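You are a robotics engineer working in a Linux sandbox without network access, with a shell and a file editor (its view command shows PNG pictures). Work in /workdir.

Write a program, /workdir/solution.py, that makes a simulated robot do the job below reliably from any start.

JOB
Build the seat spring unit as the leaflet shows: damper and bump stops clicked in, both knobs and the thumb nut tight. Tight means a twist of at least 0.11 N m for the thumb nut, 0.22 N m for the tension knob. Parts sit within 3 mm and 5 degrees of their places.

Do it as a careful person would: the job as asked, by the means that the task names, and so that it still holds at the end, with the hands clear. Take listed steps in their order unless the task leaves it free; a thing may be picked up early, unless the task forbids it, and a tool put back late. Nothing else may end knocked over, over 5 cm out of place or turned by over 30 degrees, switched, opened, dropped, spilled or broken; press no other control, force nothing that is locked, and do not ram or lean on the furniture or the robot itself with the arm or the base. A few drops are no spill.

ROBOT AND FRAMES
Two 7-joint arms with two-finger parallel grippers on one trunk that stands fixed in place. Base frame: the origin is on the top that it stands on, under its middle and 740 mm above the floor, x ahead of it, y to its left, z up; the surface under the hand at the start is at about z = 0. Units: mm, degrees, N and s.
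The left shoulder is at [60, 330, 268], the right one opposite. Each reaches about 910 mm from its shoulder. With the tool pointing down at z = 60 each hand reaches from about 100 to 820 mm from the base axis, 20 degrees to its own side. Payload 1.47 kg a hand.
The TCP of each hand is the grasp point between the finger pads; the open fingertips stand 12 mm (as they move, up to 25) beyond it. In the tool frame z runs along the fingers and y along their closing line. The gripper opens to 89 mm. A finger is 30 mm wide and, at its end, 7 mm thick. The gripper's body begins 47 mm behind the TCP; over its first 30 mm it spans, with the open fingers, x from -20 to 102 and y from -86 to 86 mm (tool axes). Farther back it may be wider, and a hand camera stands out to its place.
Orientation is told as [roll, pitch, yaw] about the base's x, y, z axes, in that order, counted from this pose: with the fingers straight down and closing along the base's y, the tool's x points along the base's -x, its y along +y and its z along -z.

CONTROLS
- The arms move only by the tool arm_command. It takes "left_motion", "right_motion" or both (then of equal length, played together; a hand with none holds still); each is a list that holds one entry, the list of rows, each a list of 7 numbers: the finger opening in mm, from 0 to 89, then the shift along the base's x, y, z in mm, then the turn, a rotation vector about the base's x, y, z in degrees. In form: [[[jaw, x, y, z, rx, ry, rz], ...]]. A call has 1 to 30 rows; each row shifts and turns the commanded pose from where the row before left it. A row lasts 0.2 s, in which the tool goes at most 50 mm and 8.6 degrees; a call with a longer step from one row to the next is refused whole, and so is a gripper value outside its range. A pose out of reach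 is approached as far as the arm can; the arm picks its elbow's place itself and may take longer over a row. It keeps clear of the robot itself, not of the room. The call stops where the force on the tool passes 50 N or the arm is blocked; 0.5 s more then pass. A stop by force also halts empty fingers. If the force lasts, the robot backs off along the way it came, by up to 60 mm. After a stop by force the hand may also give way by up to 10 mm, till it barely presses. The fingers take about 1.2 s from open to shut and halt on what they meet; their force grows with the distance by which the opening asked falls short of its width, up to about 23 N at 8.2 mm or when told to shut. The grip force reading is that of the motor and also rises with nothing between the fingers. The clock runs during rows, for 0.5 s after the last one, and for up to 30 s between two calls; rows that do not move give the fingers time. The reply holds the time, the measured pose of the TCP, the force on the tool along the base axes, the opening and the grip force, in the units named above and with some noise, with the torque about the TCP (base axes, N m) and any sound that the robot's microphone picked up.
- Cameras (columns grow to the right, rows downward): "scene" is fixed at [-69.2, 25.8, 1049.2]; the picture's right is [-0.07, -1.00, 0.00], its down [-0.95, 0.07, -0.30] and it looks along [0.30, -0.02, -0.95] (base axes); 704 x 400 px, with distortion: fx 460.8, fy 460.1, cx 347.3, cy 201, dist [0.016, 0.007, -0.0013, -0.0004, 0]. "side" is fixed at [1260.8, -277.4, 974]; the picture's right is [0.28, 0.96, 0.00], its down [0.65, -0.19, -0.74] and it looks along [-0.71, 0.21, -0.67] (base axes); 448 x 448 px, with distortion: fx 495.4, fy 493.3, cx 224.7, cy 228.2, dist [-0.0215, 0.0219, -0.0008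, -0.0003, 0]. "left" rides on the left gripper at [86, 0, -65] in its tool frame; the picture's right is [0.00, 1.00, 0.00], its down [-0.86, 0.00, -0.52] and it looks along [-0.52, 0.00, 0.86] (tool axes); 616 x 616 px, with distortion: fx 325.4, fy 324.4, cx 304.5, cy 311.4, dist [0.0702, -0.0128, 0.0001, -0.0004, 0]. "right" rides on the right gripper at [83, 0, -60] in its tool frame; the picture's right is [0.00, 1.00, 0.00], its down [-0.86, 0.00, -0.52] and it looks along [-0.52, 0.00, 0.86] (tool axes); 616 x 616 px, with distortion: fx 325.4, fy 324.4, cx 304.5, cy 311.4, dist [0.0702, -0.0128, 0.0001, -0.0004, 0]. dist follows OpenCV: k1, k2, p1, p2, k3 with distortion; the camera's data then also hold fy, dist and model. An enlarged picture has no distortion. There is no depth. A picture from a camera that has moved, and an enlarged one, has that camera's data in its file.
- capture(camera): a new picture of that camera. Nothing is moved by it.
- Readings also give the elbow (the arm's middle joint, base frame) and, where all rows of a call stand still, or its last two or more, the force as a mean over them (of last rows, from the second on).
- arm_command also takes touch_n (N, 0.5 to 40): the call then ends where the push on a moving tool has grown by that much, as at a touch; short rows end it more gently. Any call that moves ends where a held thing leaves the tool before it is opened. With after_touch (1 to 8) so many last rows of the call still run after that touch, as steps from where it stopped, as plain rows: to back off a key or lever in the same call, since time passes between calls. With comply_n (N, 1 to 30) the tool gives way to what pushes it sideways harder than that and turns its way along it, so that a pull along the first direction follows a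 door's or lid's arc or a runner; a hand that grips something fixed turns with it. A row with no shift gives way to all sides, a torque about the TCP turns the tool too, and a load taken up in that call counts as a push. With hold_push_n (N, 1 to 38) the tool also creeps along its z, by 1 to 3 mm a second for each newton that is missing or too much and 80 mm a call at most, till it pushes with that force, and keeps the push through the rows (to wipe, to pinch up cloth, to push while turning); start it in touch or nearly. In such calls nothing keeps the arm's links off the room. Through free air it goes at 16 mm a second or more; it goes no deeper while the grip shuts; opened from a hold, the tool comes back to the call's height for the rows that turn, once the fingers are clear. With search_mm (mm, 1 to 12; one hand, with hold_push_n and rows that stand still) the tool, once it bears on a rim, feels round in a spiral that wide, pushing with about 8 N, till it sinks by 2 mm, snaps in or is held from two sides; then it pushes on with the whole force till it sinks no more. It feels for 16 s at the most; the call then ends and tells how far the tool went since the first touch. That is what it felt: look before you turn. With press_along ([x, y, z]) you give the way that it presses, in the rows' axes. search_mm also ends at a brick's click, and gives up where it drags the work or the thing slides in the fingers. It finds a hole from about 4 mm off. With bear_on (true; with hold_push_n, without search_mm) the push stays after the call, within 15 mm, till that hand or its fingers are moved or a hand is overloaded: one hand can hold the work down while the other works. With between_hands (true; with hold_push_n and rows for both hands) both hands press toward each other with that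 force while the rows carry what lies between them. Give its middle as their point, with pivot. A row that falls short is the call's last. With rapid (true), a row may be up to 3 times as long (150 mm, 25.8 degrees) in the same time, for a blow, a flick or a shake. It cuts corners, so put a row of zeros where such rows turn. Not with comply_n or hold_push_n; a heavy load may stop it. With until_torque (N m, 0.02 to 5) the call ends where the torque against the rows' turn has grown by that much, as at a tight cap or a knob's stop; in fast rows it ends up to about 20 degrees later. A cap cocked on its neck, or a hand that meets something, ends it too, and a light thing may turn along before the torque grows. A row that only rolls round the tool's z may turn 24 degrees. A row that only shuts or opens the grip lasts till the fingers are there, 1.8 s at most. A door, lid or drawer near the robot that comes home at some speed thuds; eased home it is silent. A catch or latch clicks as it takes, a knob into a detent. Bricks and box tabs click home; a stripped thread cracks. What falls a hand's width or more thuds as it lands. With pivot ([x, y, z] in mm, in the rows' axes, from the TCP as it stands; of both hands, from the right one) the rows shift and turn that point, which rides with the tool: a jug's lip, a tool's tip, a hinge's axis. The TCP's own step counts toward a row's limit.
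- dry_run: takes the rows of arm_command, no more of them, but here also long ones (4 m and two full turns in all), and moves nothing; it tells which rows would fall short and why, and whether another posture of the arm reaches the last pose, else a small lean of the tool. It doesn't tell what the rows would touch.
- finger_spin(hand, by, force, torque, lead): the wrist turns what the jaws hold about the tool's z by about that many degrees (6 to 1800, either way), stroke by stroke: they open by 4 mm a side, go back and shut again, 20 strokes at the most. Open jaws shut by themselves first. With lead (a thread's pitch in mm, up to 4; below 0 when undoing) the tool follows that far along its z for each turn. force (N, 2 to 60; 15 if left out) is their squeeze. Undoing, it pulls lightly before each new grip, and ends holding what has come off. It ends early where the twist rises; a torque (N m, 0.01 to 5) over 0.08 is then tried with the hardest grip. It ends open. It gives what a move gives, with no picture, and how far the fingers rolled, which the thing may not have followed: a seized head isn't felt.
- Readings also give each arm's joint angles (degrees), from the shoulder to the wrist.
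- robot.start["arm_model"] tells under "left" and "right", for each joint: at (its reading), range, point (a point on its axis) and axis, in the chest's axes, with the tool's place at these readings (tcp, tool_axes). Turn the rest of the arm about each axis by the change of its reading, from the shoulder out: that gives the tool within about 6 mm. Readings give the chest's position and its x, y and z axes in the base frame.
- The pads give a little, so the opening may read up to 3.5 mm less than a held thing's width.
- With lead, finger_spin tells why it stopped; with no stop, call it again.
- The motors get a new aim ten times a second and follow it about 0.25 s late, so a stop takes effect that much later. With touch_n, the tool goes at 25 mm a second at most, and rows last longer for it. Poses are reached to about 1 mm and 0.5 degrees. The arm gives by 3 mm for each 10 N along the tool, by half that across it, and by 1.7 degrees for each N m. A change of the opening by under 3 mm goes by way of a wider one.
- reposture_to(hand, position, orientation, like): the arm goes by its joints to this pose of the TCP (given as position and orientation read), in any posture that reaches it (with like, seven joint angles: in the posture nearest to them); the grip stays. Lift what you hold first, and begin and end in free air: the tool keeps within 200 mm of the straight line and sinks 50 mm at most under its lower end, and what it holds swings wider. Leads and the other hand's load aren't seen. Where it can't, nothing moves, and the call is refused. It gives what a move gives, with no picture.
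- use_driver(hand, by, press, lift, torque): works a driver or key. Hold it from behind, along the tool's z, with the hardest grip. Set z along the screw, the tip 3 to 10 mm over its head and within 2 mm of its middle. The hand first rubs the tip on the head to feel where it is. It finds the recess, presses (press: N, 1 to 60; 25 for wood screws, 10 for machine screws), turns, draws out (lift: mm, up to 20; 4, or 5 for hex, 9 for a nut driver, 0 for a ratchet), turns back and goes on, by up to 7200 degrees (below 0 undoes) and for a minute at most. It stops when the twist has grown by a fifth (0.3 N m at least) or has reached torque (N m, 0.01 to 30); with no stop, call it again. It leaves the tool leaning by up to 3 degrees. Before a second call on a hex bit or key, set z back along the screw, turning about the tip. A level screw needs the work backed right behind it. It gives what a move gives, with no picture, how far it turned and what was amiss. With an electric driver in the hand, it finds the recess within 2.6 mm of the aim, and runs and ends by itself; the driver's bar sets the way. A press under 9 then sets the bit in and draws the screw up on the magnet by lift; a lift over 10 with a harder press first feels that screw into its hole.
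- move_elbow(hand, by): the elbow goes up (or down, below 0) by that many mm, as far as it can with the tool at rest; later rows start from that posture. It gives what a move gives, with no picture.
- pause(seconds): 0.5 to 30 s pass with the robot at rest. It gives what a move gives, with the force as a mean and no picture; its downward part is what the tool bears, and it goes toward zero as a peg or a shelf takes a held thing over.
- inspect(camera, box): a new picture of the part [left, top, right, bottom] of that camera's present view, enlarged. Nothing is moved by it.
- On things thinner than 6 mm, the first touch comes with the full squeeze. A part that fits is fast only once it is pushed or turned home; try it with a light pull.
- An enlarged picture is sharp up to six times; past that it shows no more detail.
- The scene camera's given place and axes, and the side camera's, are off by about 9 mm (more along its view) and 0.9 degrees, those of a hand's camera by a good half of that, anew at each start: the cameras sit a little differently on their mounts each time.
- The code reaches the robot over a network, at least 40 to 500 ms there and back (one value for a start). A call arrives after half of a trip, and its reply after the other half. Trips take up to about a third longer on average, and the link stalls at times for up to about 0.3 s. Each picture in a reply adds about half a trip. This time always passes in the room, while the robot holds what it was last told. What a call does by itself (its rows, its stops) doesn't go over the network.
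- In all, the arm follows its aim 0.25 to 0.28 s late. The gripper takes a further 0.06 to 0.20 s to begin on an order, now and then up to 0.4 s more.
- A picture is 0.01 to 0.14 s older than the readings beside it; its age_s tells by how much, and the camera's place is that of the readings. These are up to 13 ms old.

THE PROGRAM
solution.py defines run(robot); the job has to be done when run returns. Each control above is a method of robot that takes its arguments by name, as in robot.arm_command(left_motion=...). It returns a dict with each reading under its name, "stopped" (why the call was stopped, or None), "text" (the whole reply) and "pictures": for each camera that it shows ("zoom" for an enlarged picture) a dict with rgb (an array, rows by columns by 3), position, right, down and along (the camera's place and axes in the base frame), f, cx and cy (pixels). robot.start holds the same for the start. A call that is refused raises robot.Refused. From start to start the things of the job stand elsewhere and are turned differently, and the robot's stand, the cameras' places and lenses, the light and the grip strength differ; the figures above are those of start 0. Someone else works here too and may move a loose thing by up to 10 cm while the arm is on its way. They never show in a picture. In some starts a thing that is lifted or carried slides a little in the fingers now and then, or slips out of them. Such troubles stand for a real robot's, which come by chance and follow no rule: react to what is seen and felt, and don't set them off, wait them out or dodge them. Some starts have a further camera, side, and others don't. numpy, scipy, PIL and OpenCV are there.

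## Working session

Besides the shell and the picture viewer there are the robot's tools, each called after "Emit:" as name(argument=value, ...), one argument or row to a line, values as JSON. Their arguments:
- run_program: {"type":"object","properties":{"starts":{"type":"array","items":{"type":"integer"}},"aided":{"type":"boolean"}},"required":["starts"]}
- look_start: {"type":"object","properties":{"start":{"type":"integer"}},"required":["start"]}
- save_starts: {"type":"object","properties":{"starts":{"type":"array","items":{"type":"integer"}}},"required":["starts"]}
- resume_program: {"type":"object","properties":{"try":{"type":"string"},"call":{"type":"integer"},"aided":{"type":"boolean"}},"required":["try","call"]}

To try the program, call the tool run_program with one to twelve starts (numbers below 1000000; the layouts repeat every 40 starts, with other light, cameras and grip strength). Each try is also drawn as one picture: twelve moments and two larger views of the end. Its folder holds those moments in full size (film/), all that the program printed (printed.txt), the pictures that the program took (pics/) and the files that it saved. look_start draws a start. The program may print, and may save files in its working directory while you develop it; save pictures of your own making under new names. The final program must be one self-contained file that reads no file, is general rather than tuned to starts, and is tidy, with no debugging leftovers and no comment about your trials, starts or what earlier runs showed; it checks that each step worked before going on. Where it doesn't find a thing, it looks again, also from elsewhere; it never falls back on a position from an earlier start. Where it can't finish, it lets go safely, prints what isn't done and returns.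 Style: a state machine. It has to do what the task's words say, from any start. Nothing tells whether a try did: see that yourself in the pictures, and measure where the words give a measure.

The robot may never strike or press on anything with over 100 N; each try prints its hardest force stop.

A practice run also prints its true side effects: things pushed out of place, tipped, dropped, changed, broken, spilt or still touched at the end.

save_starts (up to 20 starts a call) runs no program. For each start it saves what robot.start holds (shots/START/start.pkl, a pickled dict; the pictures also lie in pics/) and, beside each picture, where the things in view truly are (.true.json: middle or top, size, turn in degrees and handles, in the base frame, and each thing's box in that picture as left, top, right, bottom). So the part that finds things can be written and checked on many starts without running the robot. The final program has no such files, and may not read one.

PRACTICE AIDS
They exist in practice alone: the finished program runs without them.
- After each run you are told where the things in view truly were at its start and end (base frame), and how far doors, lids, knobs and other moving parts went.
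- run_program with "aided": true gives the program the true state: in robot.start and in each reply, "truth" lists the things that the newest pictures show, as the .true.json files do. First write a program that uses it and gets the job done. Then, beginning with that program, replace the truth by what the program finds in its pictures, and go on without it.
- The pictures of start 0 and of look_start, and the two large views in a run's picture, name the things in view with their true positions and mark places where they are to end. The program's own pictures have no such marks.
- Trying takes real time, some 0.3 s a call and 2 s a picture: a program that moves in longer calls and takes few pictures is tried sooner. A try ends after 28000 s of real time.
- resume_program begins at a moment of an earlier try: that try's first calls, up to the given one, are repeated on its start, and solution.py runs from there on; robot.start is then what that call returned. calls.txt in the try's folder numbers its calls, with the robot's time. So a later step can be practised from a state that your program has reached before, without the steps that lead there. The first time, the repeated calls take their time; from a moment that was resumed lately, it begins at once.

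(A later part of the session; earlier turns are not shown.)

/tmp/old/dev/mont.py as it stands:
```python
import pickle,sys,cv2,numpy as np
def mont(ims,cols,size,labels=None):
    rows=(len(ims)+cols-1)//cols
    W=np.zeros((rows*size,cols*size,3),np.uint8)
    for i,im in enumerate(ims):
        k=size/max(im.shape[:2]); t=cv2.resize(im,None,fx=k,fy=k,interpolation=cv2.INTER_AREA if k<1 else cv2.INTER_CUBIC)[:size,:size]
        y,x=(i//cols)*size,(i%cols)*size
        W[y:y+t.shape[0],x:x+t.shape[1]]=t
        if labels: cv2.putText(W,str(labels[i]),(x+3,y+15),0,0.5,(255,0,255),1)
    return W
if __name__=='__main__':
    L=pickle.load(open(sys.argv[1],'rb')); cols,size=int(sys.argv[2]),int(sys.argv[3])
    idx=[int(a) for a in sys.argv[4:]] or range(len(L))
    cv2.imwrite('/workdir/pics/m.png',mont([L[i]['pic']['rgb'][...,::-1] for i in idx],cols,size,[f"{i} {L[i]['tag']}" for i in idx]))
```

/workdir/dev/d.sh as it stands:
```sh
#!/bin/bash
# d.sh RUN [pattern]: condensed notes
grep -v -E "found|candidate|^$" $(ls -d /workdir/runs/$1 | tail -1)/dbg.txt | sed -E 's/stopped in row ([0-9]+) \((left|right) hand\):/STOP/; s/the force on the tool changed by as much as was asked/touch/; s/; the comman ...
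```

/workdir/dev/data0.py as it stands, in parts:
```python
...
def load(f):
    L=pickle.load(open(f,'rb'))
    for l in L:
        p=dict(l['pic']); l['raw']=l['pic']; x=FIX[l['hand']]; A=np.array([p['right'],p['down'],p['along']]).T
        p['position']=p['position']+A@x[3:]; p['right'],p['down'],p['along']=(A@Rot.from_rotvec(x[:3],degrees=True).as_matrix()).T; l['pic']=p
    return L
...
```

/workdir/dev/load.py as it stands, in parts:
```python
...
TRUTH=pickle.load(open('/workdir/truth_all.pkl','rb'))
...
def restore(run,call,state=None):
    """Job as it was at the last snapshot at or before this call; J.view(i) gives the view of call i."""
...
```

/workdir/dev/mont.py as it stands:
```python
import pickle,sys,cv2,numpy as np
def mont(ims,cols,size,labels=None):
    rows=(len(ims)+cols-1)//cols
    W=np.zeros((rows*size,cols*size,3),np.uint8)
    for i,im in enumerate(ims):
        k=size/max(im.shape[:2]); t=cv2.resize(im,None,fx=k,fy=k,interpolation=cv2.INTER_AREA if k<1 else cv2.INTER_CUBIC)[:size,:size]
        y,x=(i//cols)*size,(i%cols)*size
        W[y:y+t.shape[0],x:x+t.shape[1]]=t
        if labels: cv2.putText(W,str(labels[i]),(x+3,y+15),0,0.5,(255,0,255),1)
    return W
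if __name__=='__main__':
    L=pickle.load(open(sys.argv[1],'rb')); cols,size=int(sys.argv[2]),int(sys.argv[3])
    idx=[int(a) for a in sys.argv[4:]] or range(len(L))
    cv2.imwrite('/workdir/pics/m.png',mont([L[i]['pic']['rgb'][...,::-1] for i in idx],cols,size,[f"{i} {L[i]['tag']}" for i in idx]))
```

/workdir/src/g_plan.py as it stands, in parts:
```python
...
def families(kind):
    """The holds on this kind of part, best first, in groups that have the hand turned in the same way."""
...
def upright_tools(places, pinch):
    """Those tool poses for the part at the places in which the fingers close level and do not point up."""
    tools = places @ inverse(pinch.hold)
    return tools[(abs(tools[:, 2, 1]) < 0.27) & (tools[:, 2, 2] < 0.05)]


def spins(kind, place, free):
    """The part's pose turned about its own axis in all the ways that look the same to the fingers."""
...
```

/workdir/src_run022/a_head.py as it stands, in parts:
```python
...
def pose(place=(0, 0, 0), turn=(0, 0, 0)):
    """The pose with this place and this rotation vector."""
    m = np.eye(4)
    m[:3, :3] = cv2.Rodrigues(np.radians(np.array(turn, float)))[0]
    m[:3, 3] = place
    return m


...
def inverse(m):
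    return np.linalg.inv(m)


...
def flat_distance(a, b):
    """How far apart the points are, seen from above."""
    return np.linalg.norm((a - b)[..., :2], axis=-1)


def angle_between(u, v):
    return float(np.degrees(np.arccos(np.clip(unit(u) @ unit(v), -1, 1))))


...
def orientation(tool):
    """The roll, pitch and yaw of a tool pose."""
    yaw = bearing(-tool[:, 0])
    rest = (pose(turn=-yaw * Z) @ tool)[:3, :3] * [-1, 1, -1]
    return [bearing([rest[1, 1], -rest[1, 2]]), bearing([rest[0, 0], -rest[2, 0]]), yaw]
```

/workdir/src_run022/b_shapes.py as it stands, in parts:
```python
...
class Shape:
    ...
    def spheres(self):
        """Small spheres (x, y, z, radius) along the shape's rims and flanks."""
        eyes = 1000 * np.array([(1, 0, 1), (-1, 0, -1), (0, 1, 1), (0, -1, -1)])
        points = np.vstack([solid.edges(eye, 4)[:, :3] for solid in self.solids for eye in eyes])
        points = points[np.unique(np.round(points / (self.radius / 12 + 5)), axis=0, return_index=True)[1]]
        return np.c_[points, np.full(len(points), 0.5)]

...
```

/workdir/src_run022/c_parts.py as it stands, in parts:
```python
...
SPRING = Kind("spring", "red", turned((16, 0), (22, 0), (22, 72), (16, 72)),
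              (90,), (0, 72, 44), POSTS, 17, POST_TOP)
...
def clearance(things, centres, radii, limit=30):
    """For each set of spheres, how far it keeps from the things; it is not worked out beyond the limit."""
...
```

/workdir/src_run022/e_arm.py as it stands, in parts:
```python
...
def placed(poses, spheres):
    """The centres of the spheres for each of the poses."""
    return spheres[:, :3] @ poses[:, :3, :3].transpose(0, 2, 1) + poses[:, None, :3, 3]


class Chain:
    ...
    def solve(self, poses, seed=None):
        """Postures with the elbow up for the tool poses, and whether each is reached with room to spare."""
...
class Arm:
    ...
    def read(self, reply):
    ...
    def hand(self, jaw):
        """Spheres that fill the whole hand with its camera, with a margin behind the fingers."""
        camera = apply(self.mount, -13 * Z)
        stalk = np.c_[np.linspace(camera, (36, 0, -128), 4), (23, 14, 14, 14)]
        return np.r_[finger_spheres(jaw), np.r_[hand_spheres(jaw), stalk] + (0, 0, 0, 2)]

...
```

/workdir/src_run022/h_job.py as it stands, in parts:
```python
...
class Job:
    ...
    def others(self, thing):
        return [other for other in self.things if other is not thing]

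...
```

View /workdir/pics/m.png

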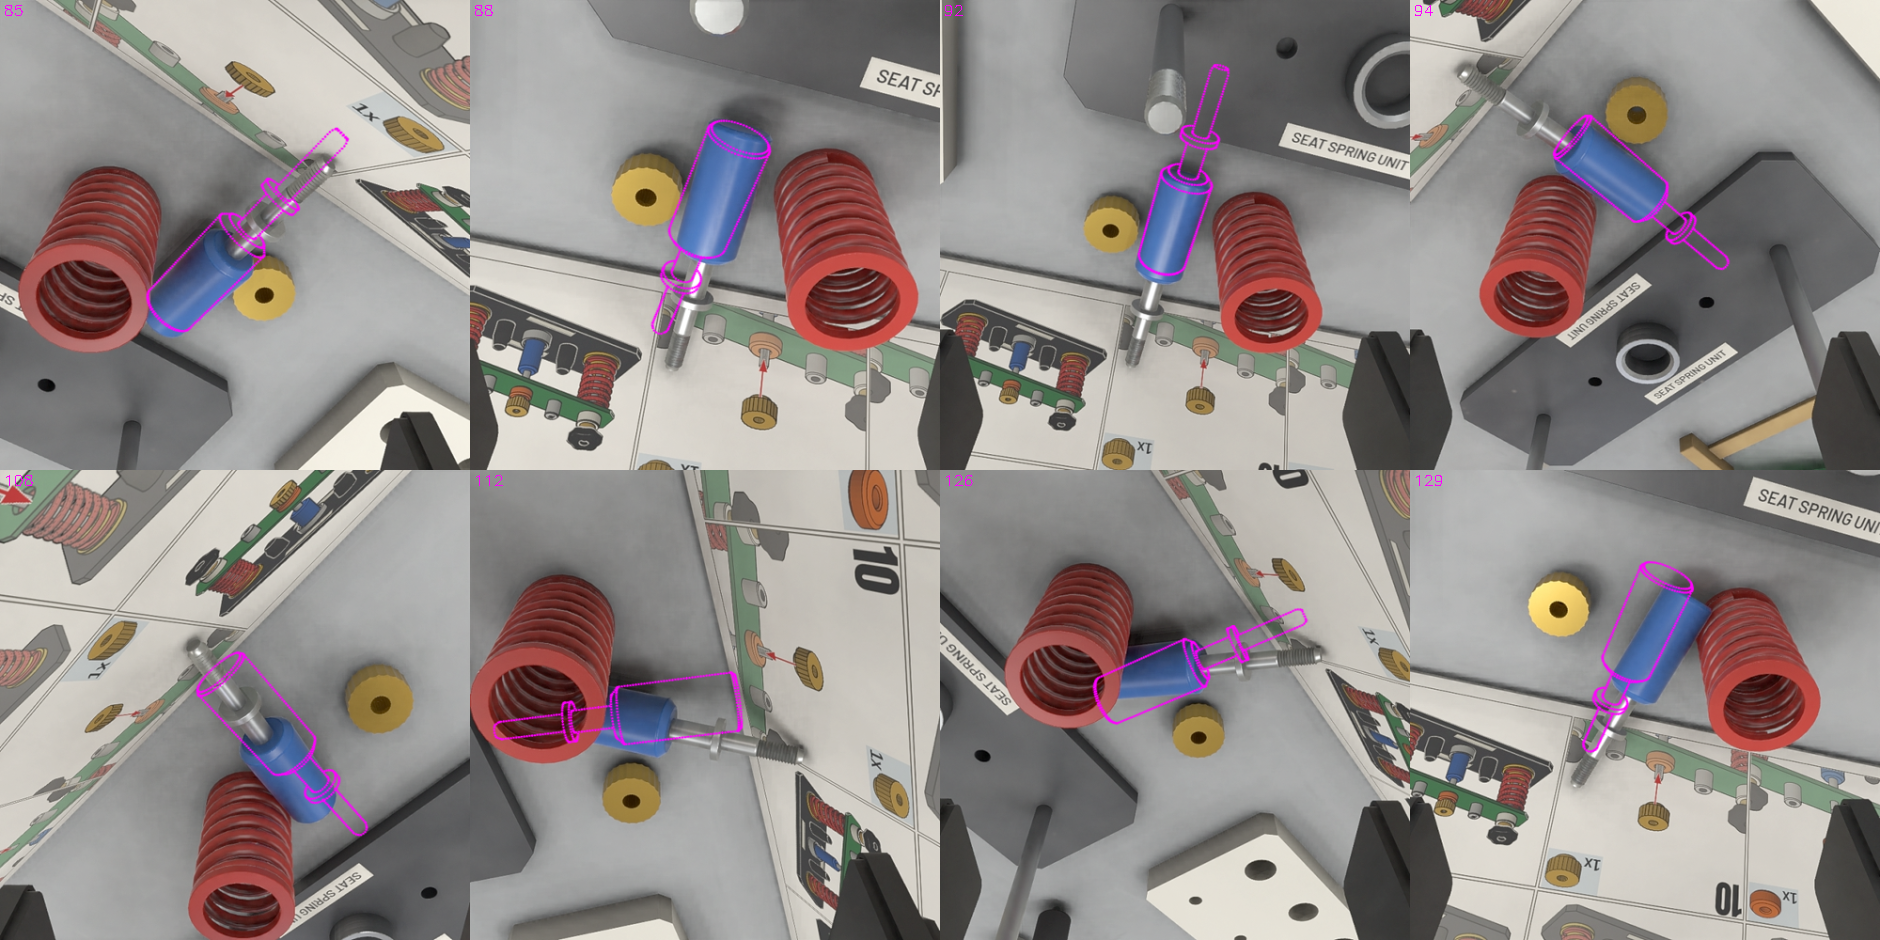

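```bash
cd /workdir; export OMP_NUM_THREADS=1; cat > /tmp/t.py <<'E'
exec(open('dev/load.py').read())
J=restore('022_start127',344,'nudge'); part=J.part; print(part.middle,[(t.name,t.middle) for t in J.things if flat_distance(t.middle,part.middle)<320])
print([t for t in TRUTH[7] if t['name']=='leaflet'], [a.parked for a in J.arms])
arm=J.arms[1]; L=[t for t in J.things if t.name=='leaflet'][0]
res=[]
for g in families(SPRING):
    for pinch in g[:1]+g[3:4]:
        places=spins(SPRING,part.pose,False)@inverse(pinch.before)@pinch.hold
        tools=upright_tools(places,pinch)
        if not len(tools): continue
        for a in J.arms:
            q,fine=a.chain.solve(tools)
            if not fine.any(): continue
            q2,f2=a.chain.solve(pose(35*Z)@tools[fine],q[fine])
            room=a.room(q[fine],56,J.others(part))
            k=np.argmax(np.where(f2,room,-99))
            c,gi=a.chain.spheres(q[fine][k:k+1]); hand=a.hand(56); T=tools[fine][k]
            res.append((round(room[k],1),bool(f2[k]),a.name,round(angle_between(pinch.hold[:3,2],-Z)),pinch.roll,np.round(orientation(T)),T[:3,3].round(),[round(float(clearance([L],c[:,j:j+1],gi[j:j+1],99)[0])) for j in range(10)],round(clearance([L],placed(T[None],hand),hand[:,3],99)[0]),np.degrees(q[fine][k]).round()))
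for r in sorted(res,key=lambda r:-r[0])[:8]: print(*r)
E
python /tmp/t.py; bash dev/d.sh 016_start7 170 | grep -A6 "plan spring [rl]" | head -24
```

```text
[ 863.2 -257.    36. ] [('leaflet', array([ 600.6, -288.4,  132.5])), ('spring', array([700.1, -30. ,  48.4])), ('bump stop', array([648.3, -30.2,  27. ])), ('spring cup', array([699.8, -29.8,  21.5])), ('spring', array([ 863.2, -257. ,   36. ]))]
[{'name': 'leaflet', 'centre': [600.0, -289.0, 133.0], 'size': [420.0, 193.0, 265.0], 'yaw': 180.0, 'tilt': 0, 'foot_top_z': [0.0, 265.0], 'box': [-15, 322, 67, 509]}] [True, False]
-5.2 True right 24 -15 [  16.   22. -169.] [ 859. -257.   80.] [18, 15, 27, 32, 32, 69, 20, 54, 35, 16] -5 [  9.  69.  -0.  42. -20.  48.  11.]
-5.4 True right 24 -15 [  16.   23. -173.] [ 859. -257.   80.] [18, 16, 30, 36, 38, 75, 16, 51, 40, 24] -5 [  9.  69.  -0.  41. -23.  50.  18.]
-7.3 True right 24 -15 [  16.   24. -178.] [ 859. -257.   80.] [16, 18, 33, 40, 44, 81, 9, 46, 45, 32] -7 [ 10.  71.  -0.  39. -25.  51.  24.]
-9.2 True right 30 15 [-17. -28.  -2.] [ 863. -257.   82.] [18, 20, 35, 42, 46, 85, 8, 45, 49, 38] -9 [  10.   71.   -0.   39.  -29.   50. -149.]
-9.8 True right 24 -15 [  16.   23. -173.] [ 853. -257.   77.] [27, 21, 32, 36, 36, 73, 29, 60, 41, 22] -10 [  9.  67.  -0.  46. -24.  47.  19.]
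-10.4 True right 24 -15 [  16.   22. -169.] [ 853. -258.   77.] [28, 19, 29, 31, 30, 67, 33, 62, 35, 14] -10 [  8.  66.  -0.  47. -21.  46.  12.]
-10.7 True right 24 0.0 [ -0. -24. -15.] [ 864. -257.   82.] [4, 2, 16, 21, 22, 53, 12, 47, 20, -1] -11 [   7.   71.   -0.   36.  -11.   50. -152.]
-11.6 True right 30 15 [-17. -29.  -7.] [ 863. -257.   82.] [13, 19, 37, 48, 54, 92, -7, 34, 55, 49] -12 [  11.   74.   -0.   34.  -31.   54. -144.]
[199 443s] plan spring right 100 4.0 lean 38 drop 0
[202 478s] seen [831. -46.7 0.] [0. 0.3 0.] 0 0.8
[207 488s] gripped 43.9 [1.1 -0.2 0.4]
[212 496s] held [-0. -0.3 -0.5] [-0. -0. 0.] 0.93 43.9
[213 496s] base support 0.91
[213 496s] base [1.1 0. 0.] -0.04
[214 498s] over [0.4 -0.4 116.4] [-0. 0.1 0.1]
--
[218 508s] plan spring right -100 21.8 lean 24 drop 0
[222 546s] seen [863.5 -256.7 1.4] [0.2 0.2 -0.] 0 0.89
[227 556s] gripped 44.7 [0.4 1.7 3.5]
[233 570s] held [1. -1.1 -1.9] [1.1 -0.9 0.4] 0.68 42.7
[234 570s] base support 0.89
[234 570s] base [0.6 -0.3 0.] -0.07
[235 572s] over [-0.3 0.5 115.6] [0.2 0.1 0.3]
```

View /workdir/runs/022_start127/film.png

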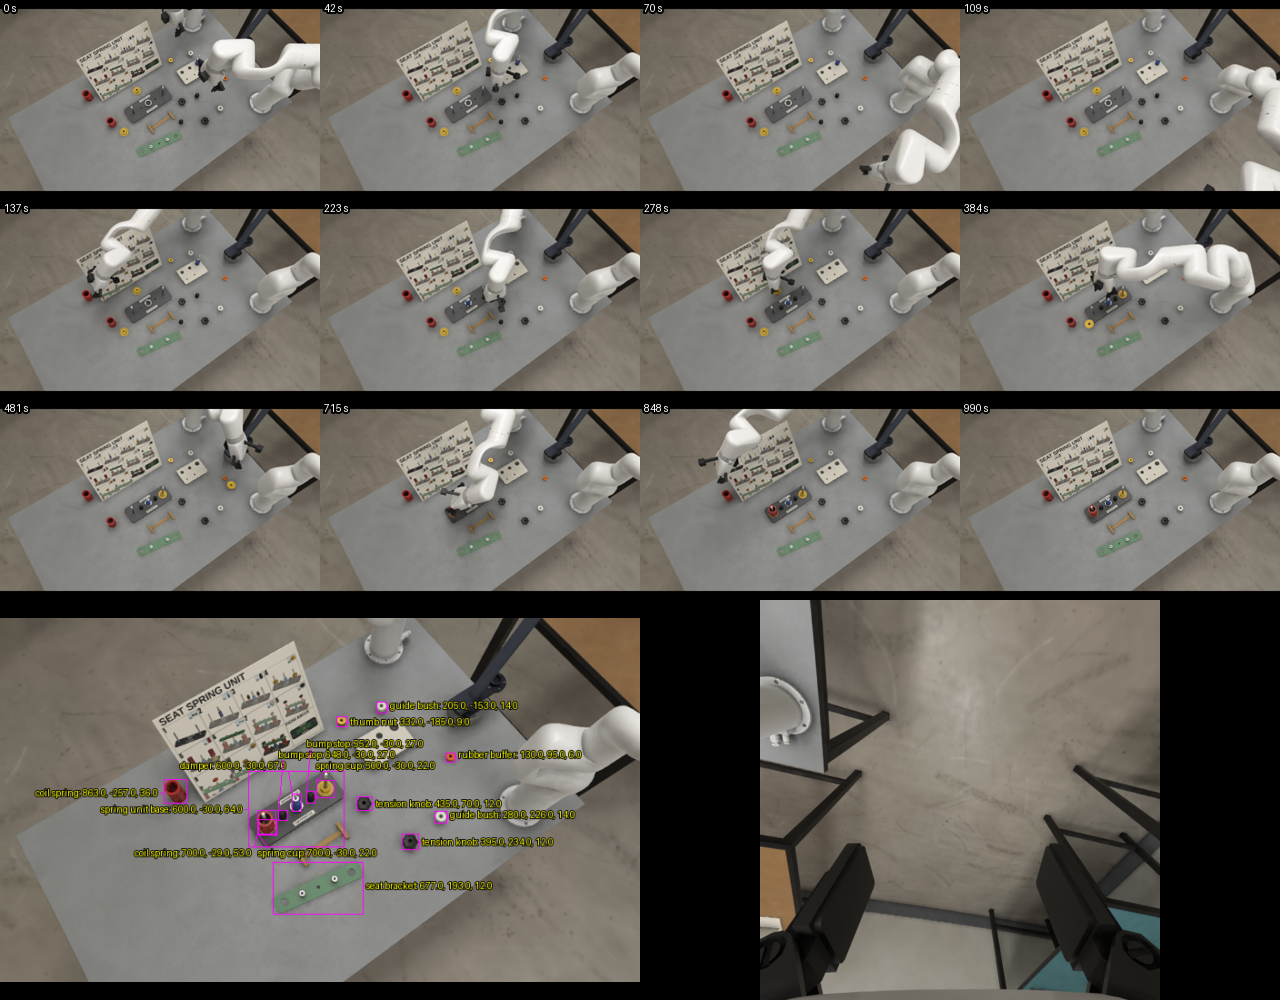

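```bash
cd /workdir && ls && wc -l src/*.py && cat dev/build.sh
```

```text
__pycache__
dev
extra.pkl
pics
runs
shots
solution.py
src
src_run013
src_run016
src_run017
src_run020
src_run021
src_run022
start0
truth_all.pkl
   104 src/a_head.py
   163 src/b_shapes.py
   118 src/c_parts.py
   226 src/d_view.py
   406 src/e_arm.py
   444 src/f_find.py
   385 src/g_plan.py
   515 src/h_job.py
  2361 total
#!/bin/bash
# build.sh [extra dev files]: with arguments adds the recorder; without, strips the note() lines
cd /workdir
if [ $# = 0 ]; then cat src/*.py | grep -v -E '^ *note\(' > solution.py; else cat src/*.py "$@" dev/rec.py > solution.py; fi
python -m py_compile solution.py
```

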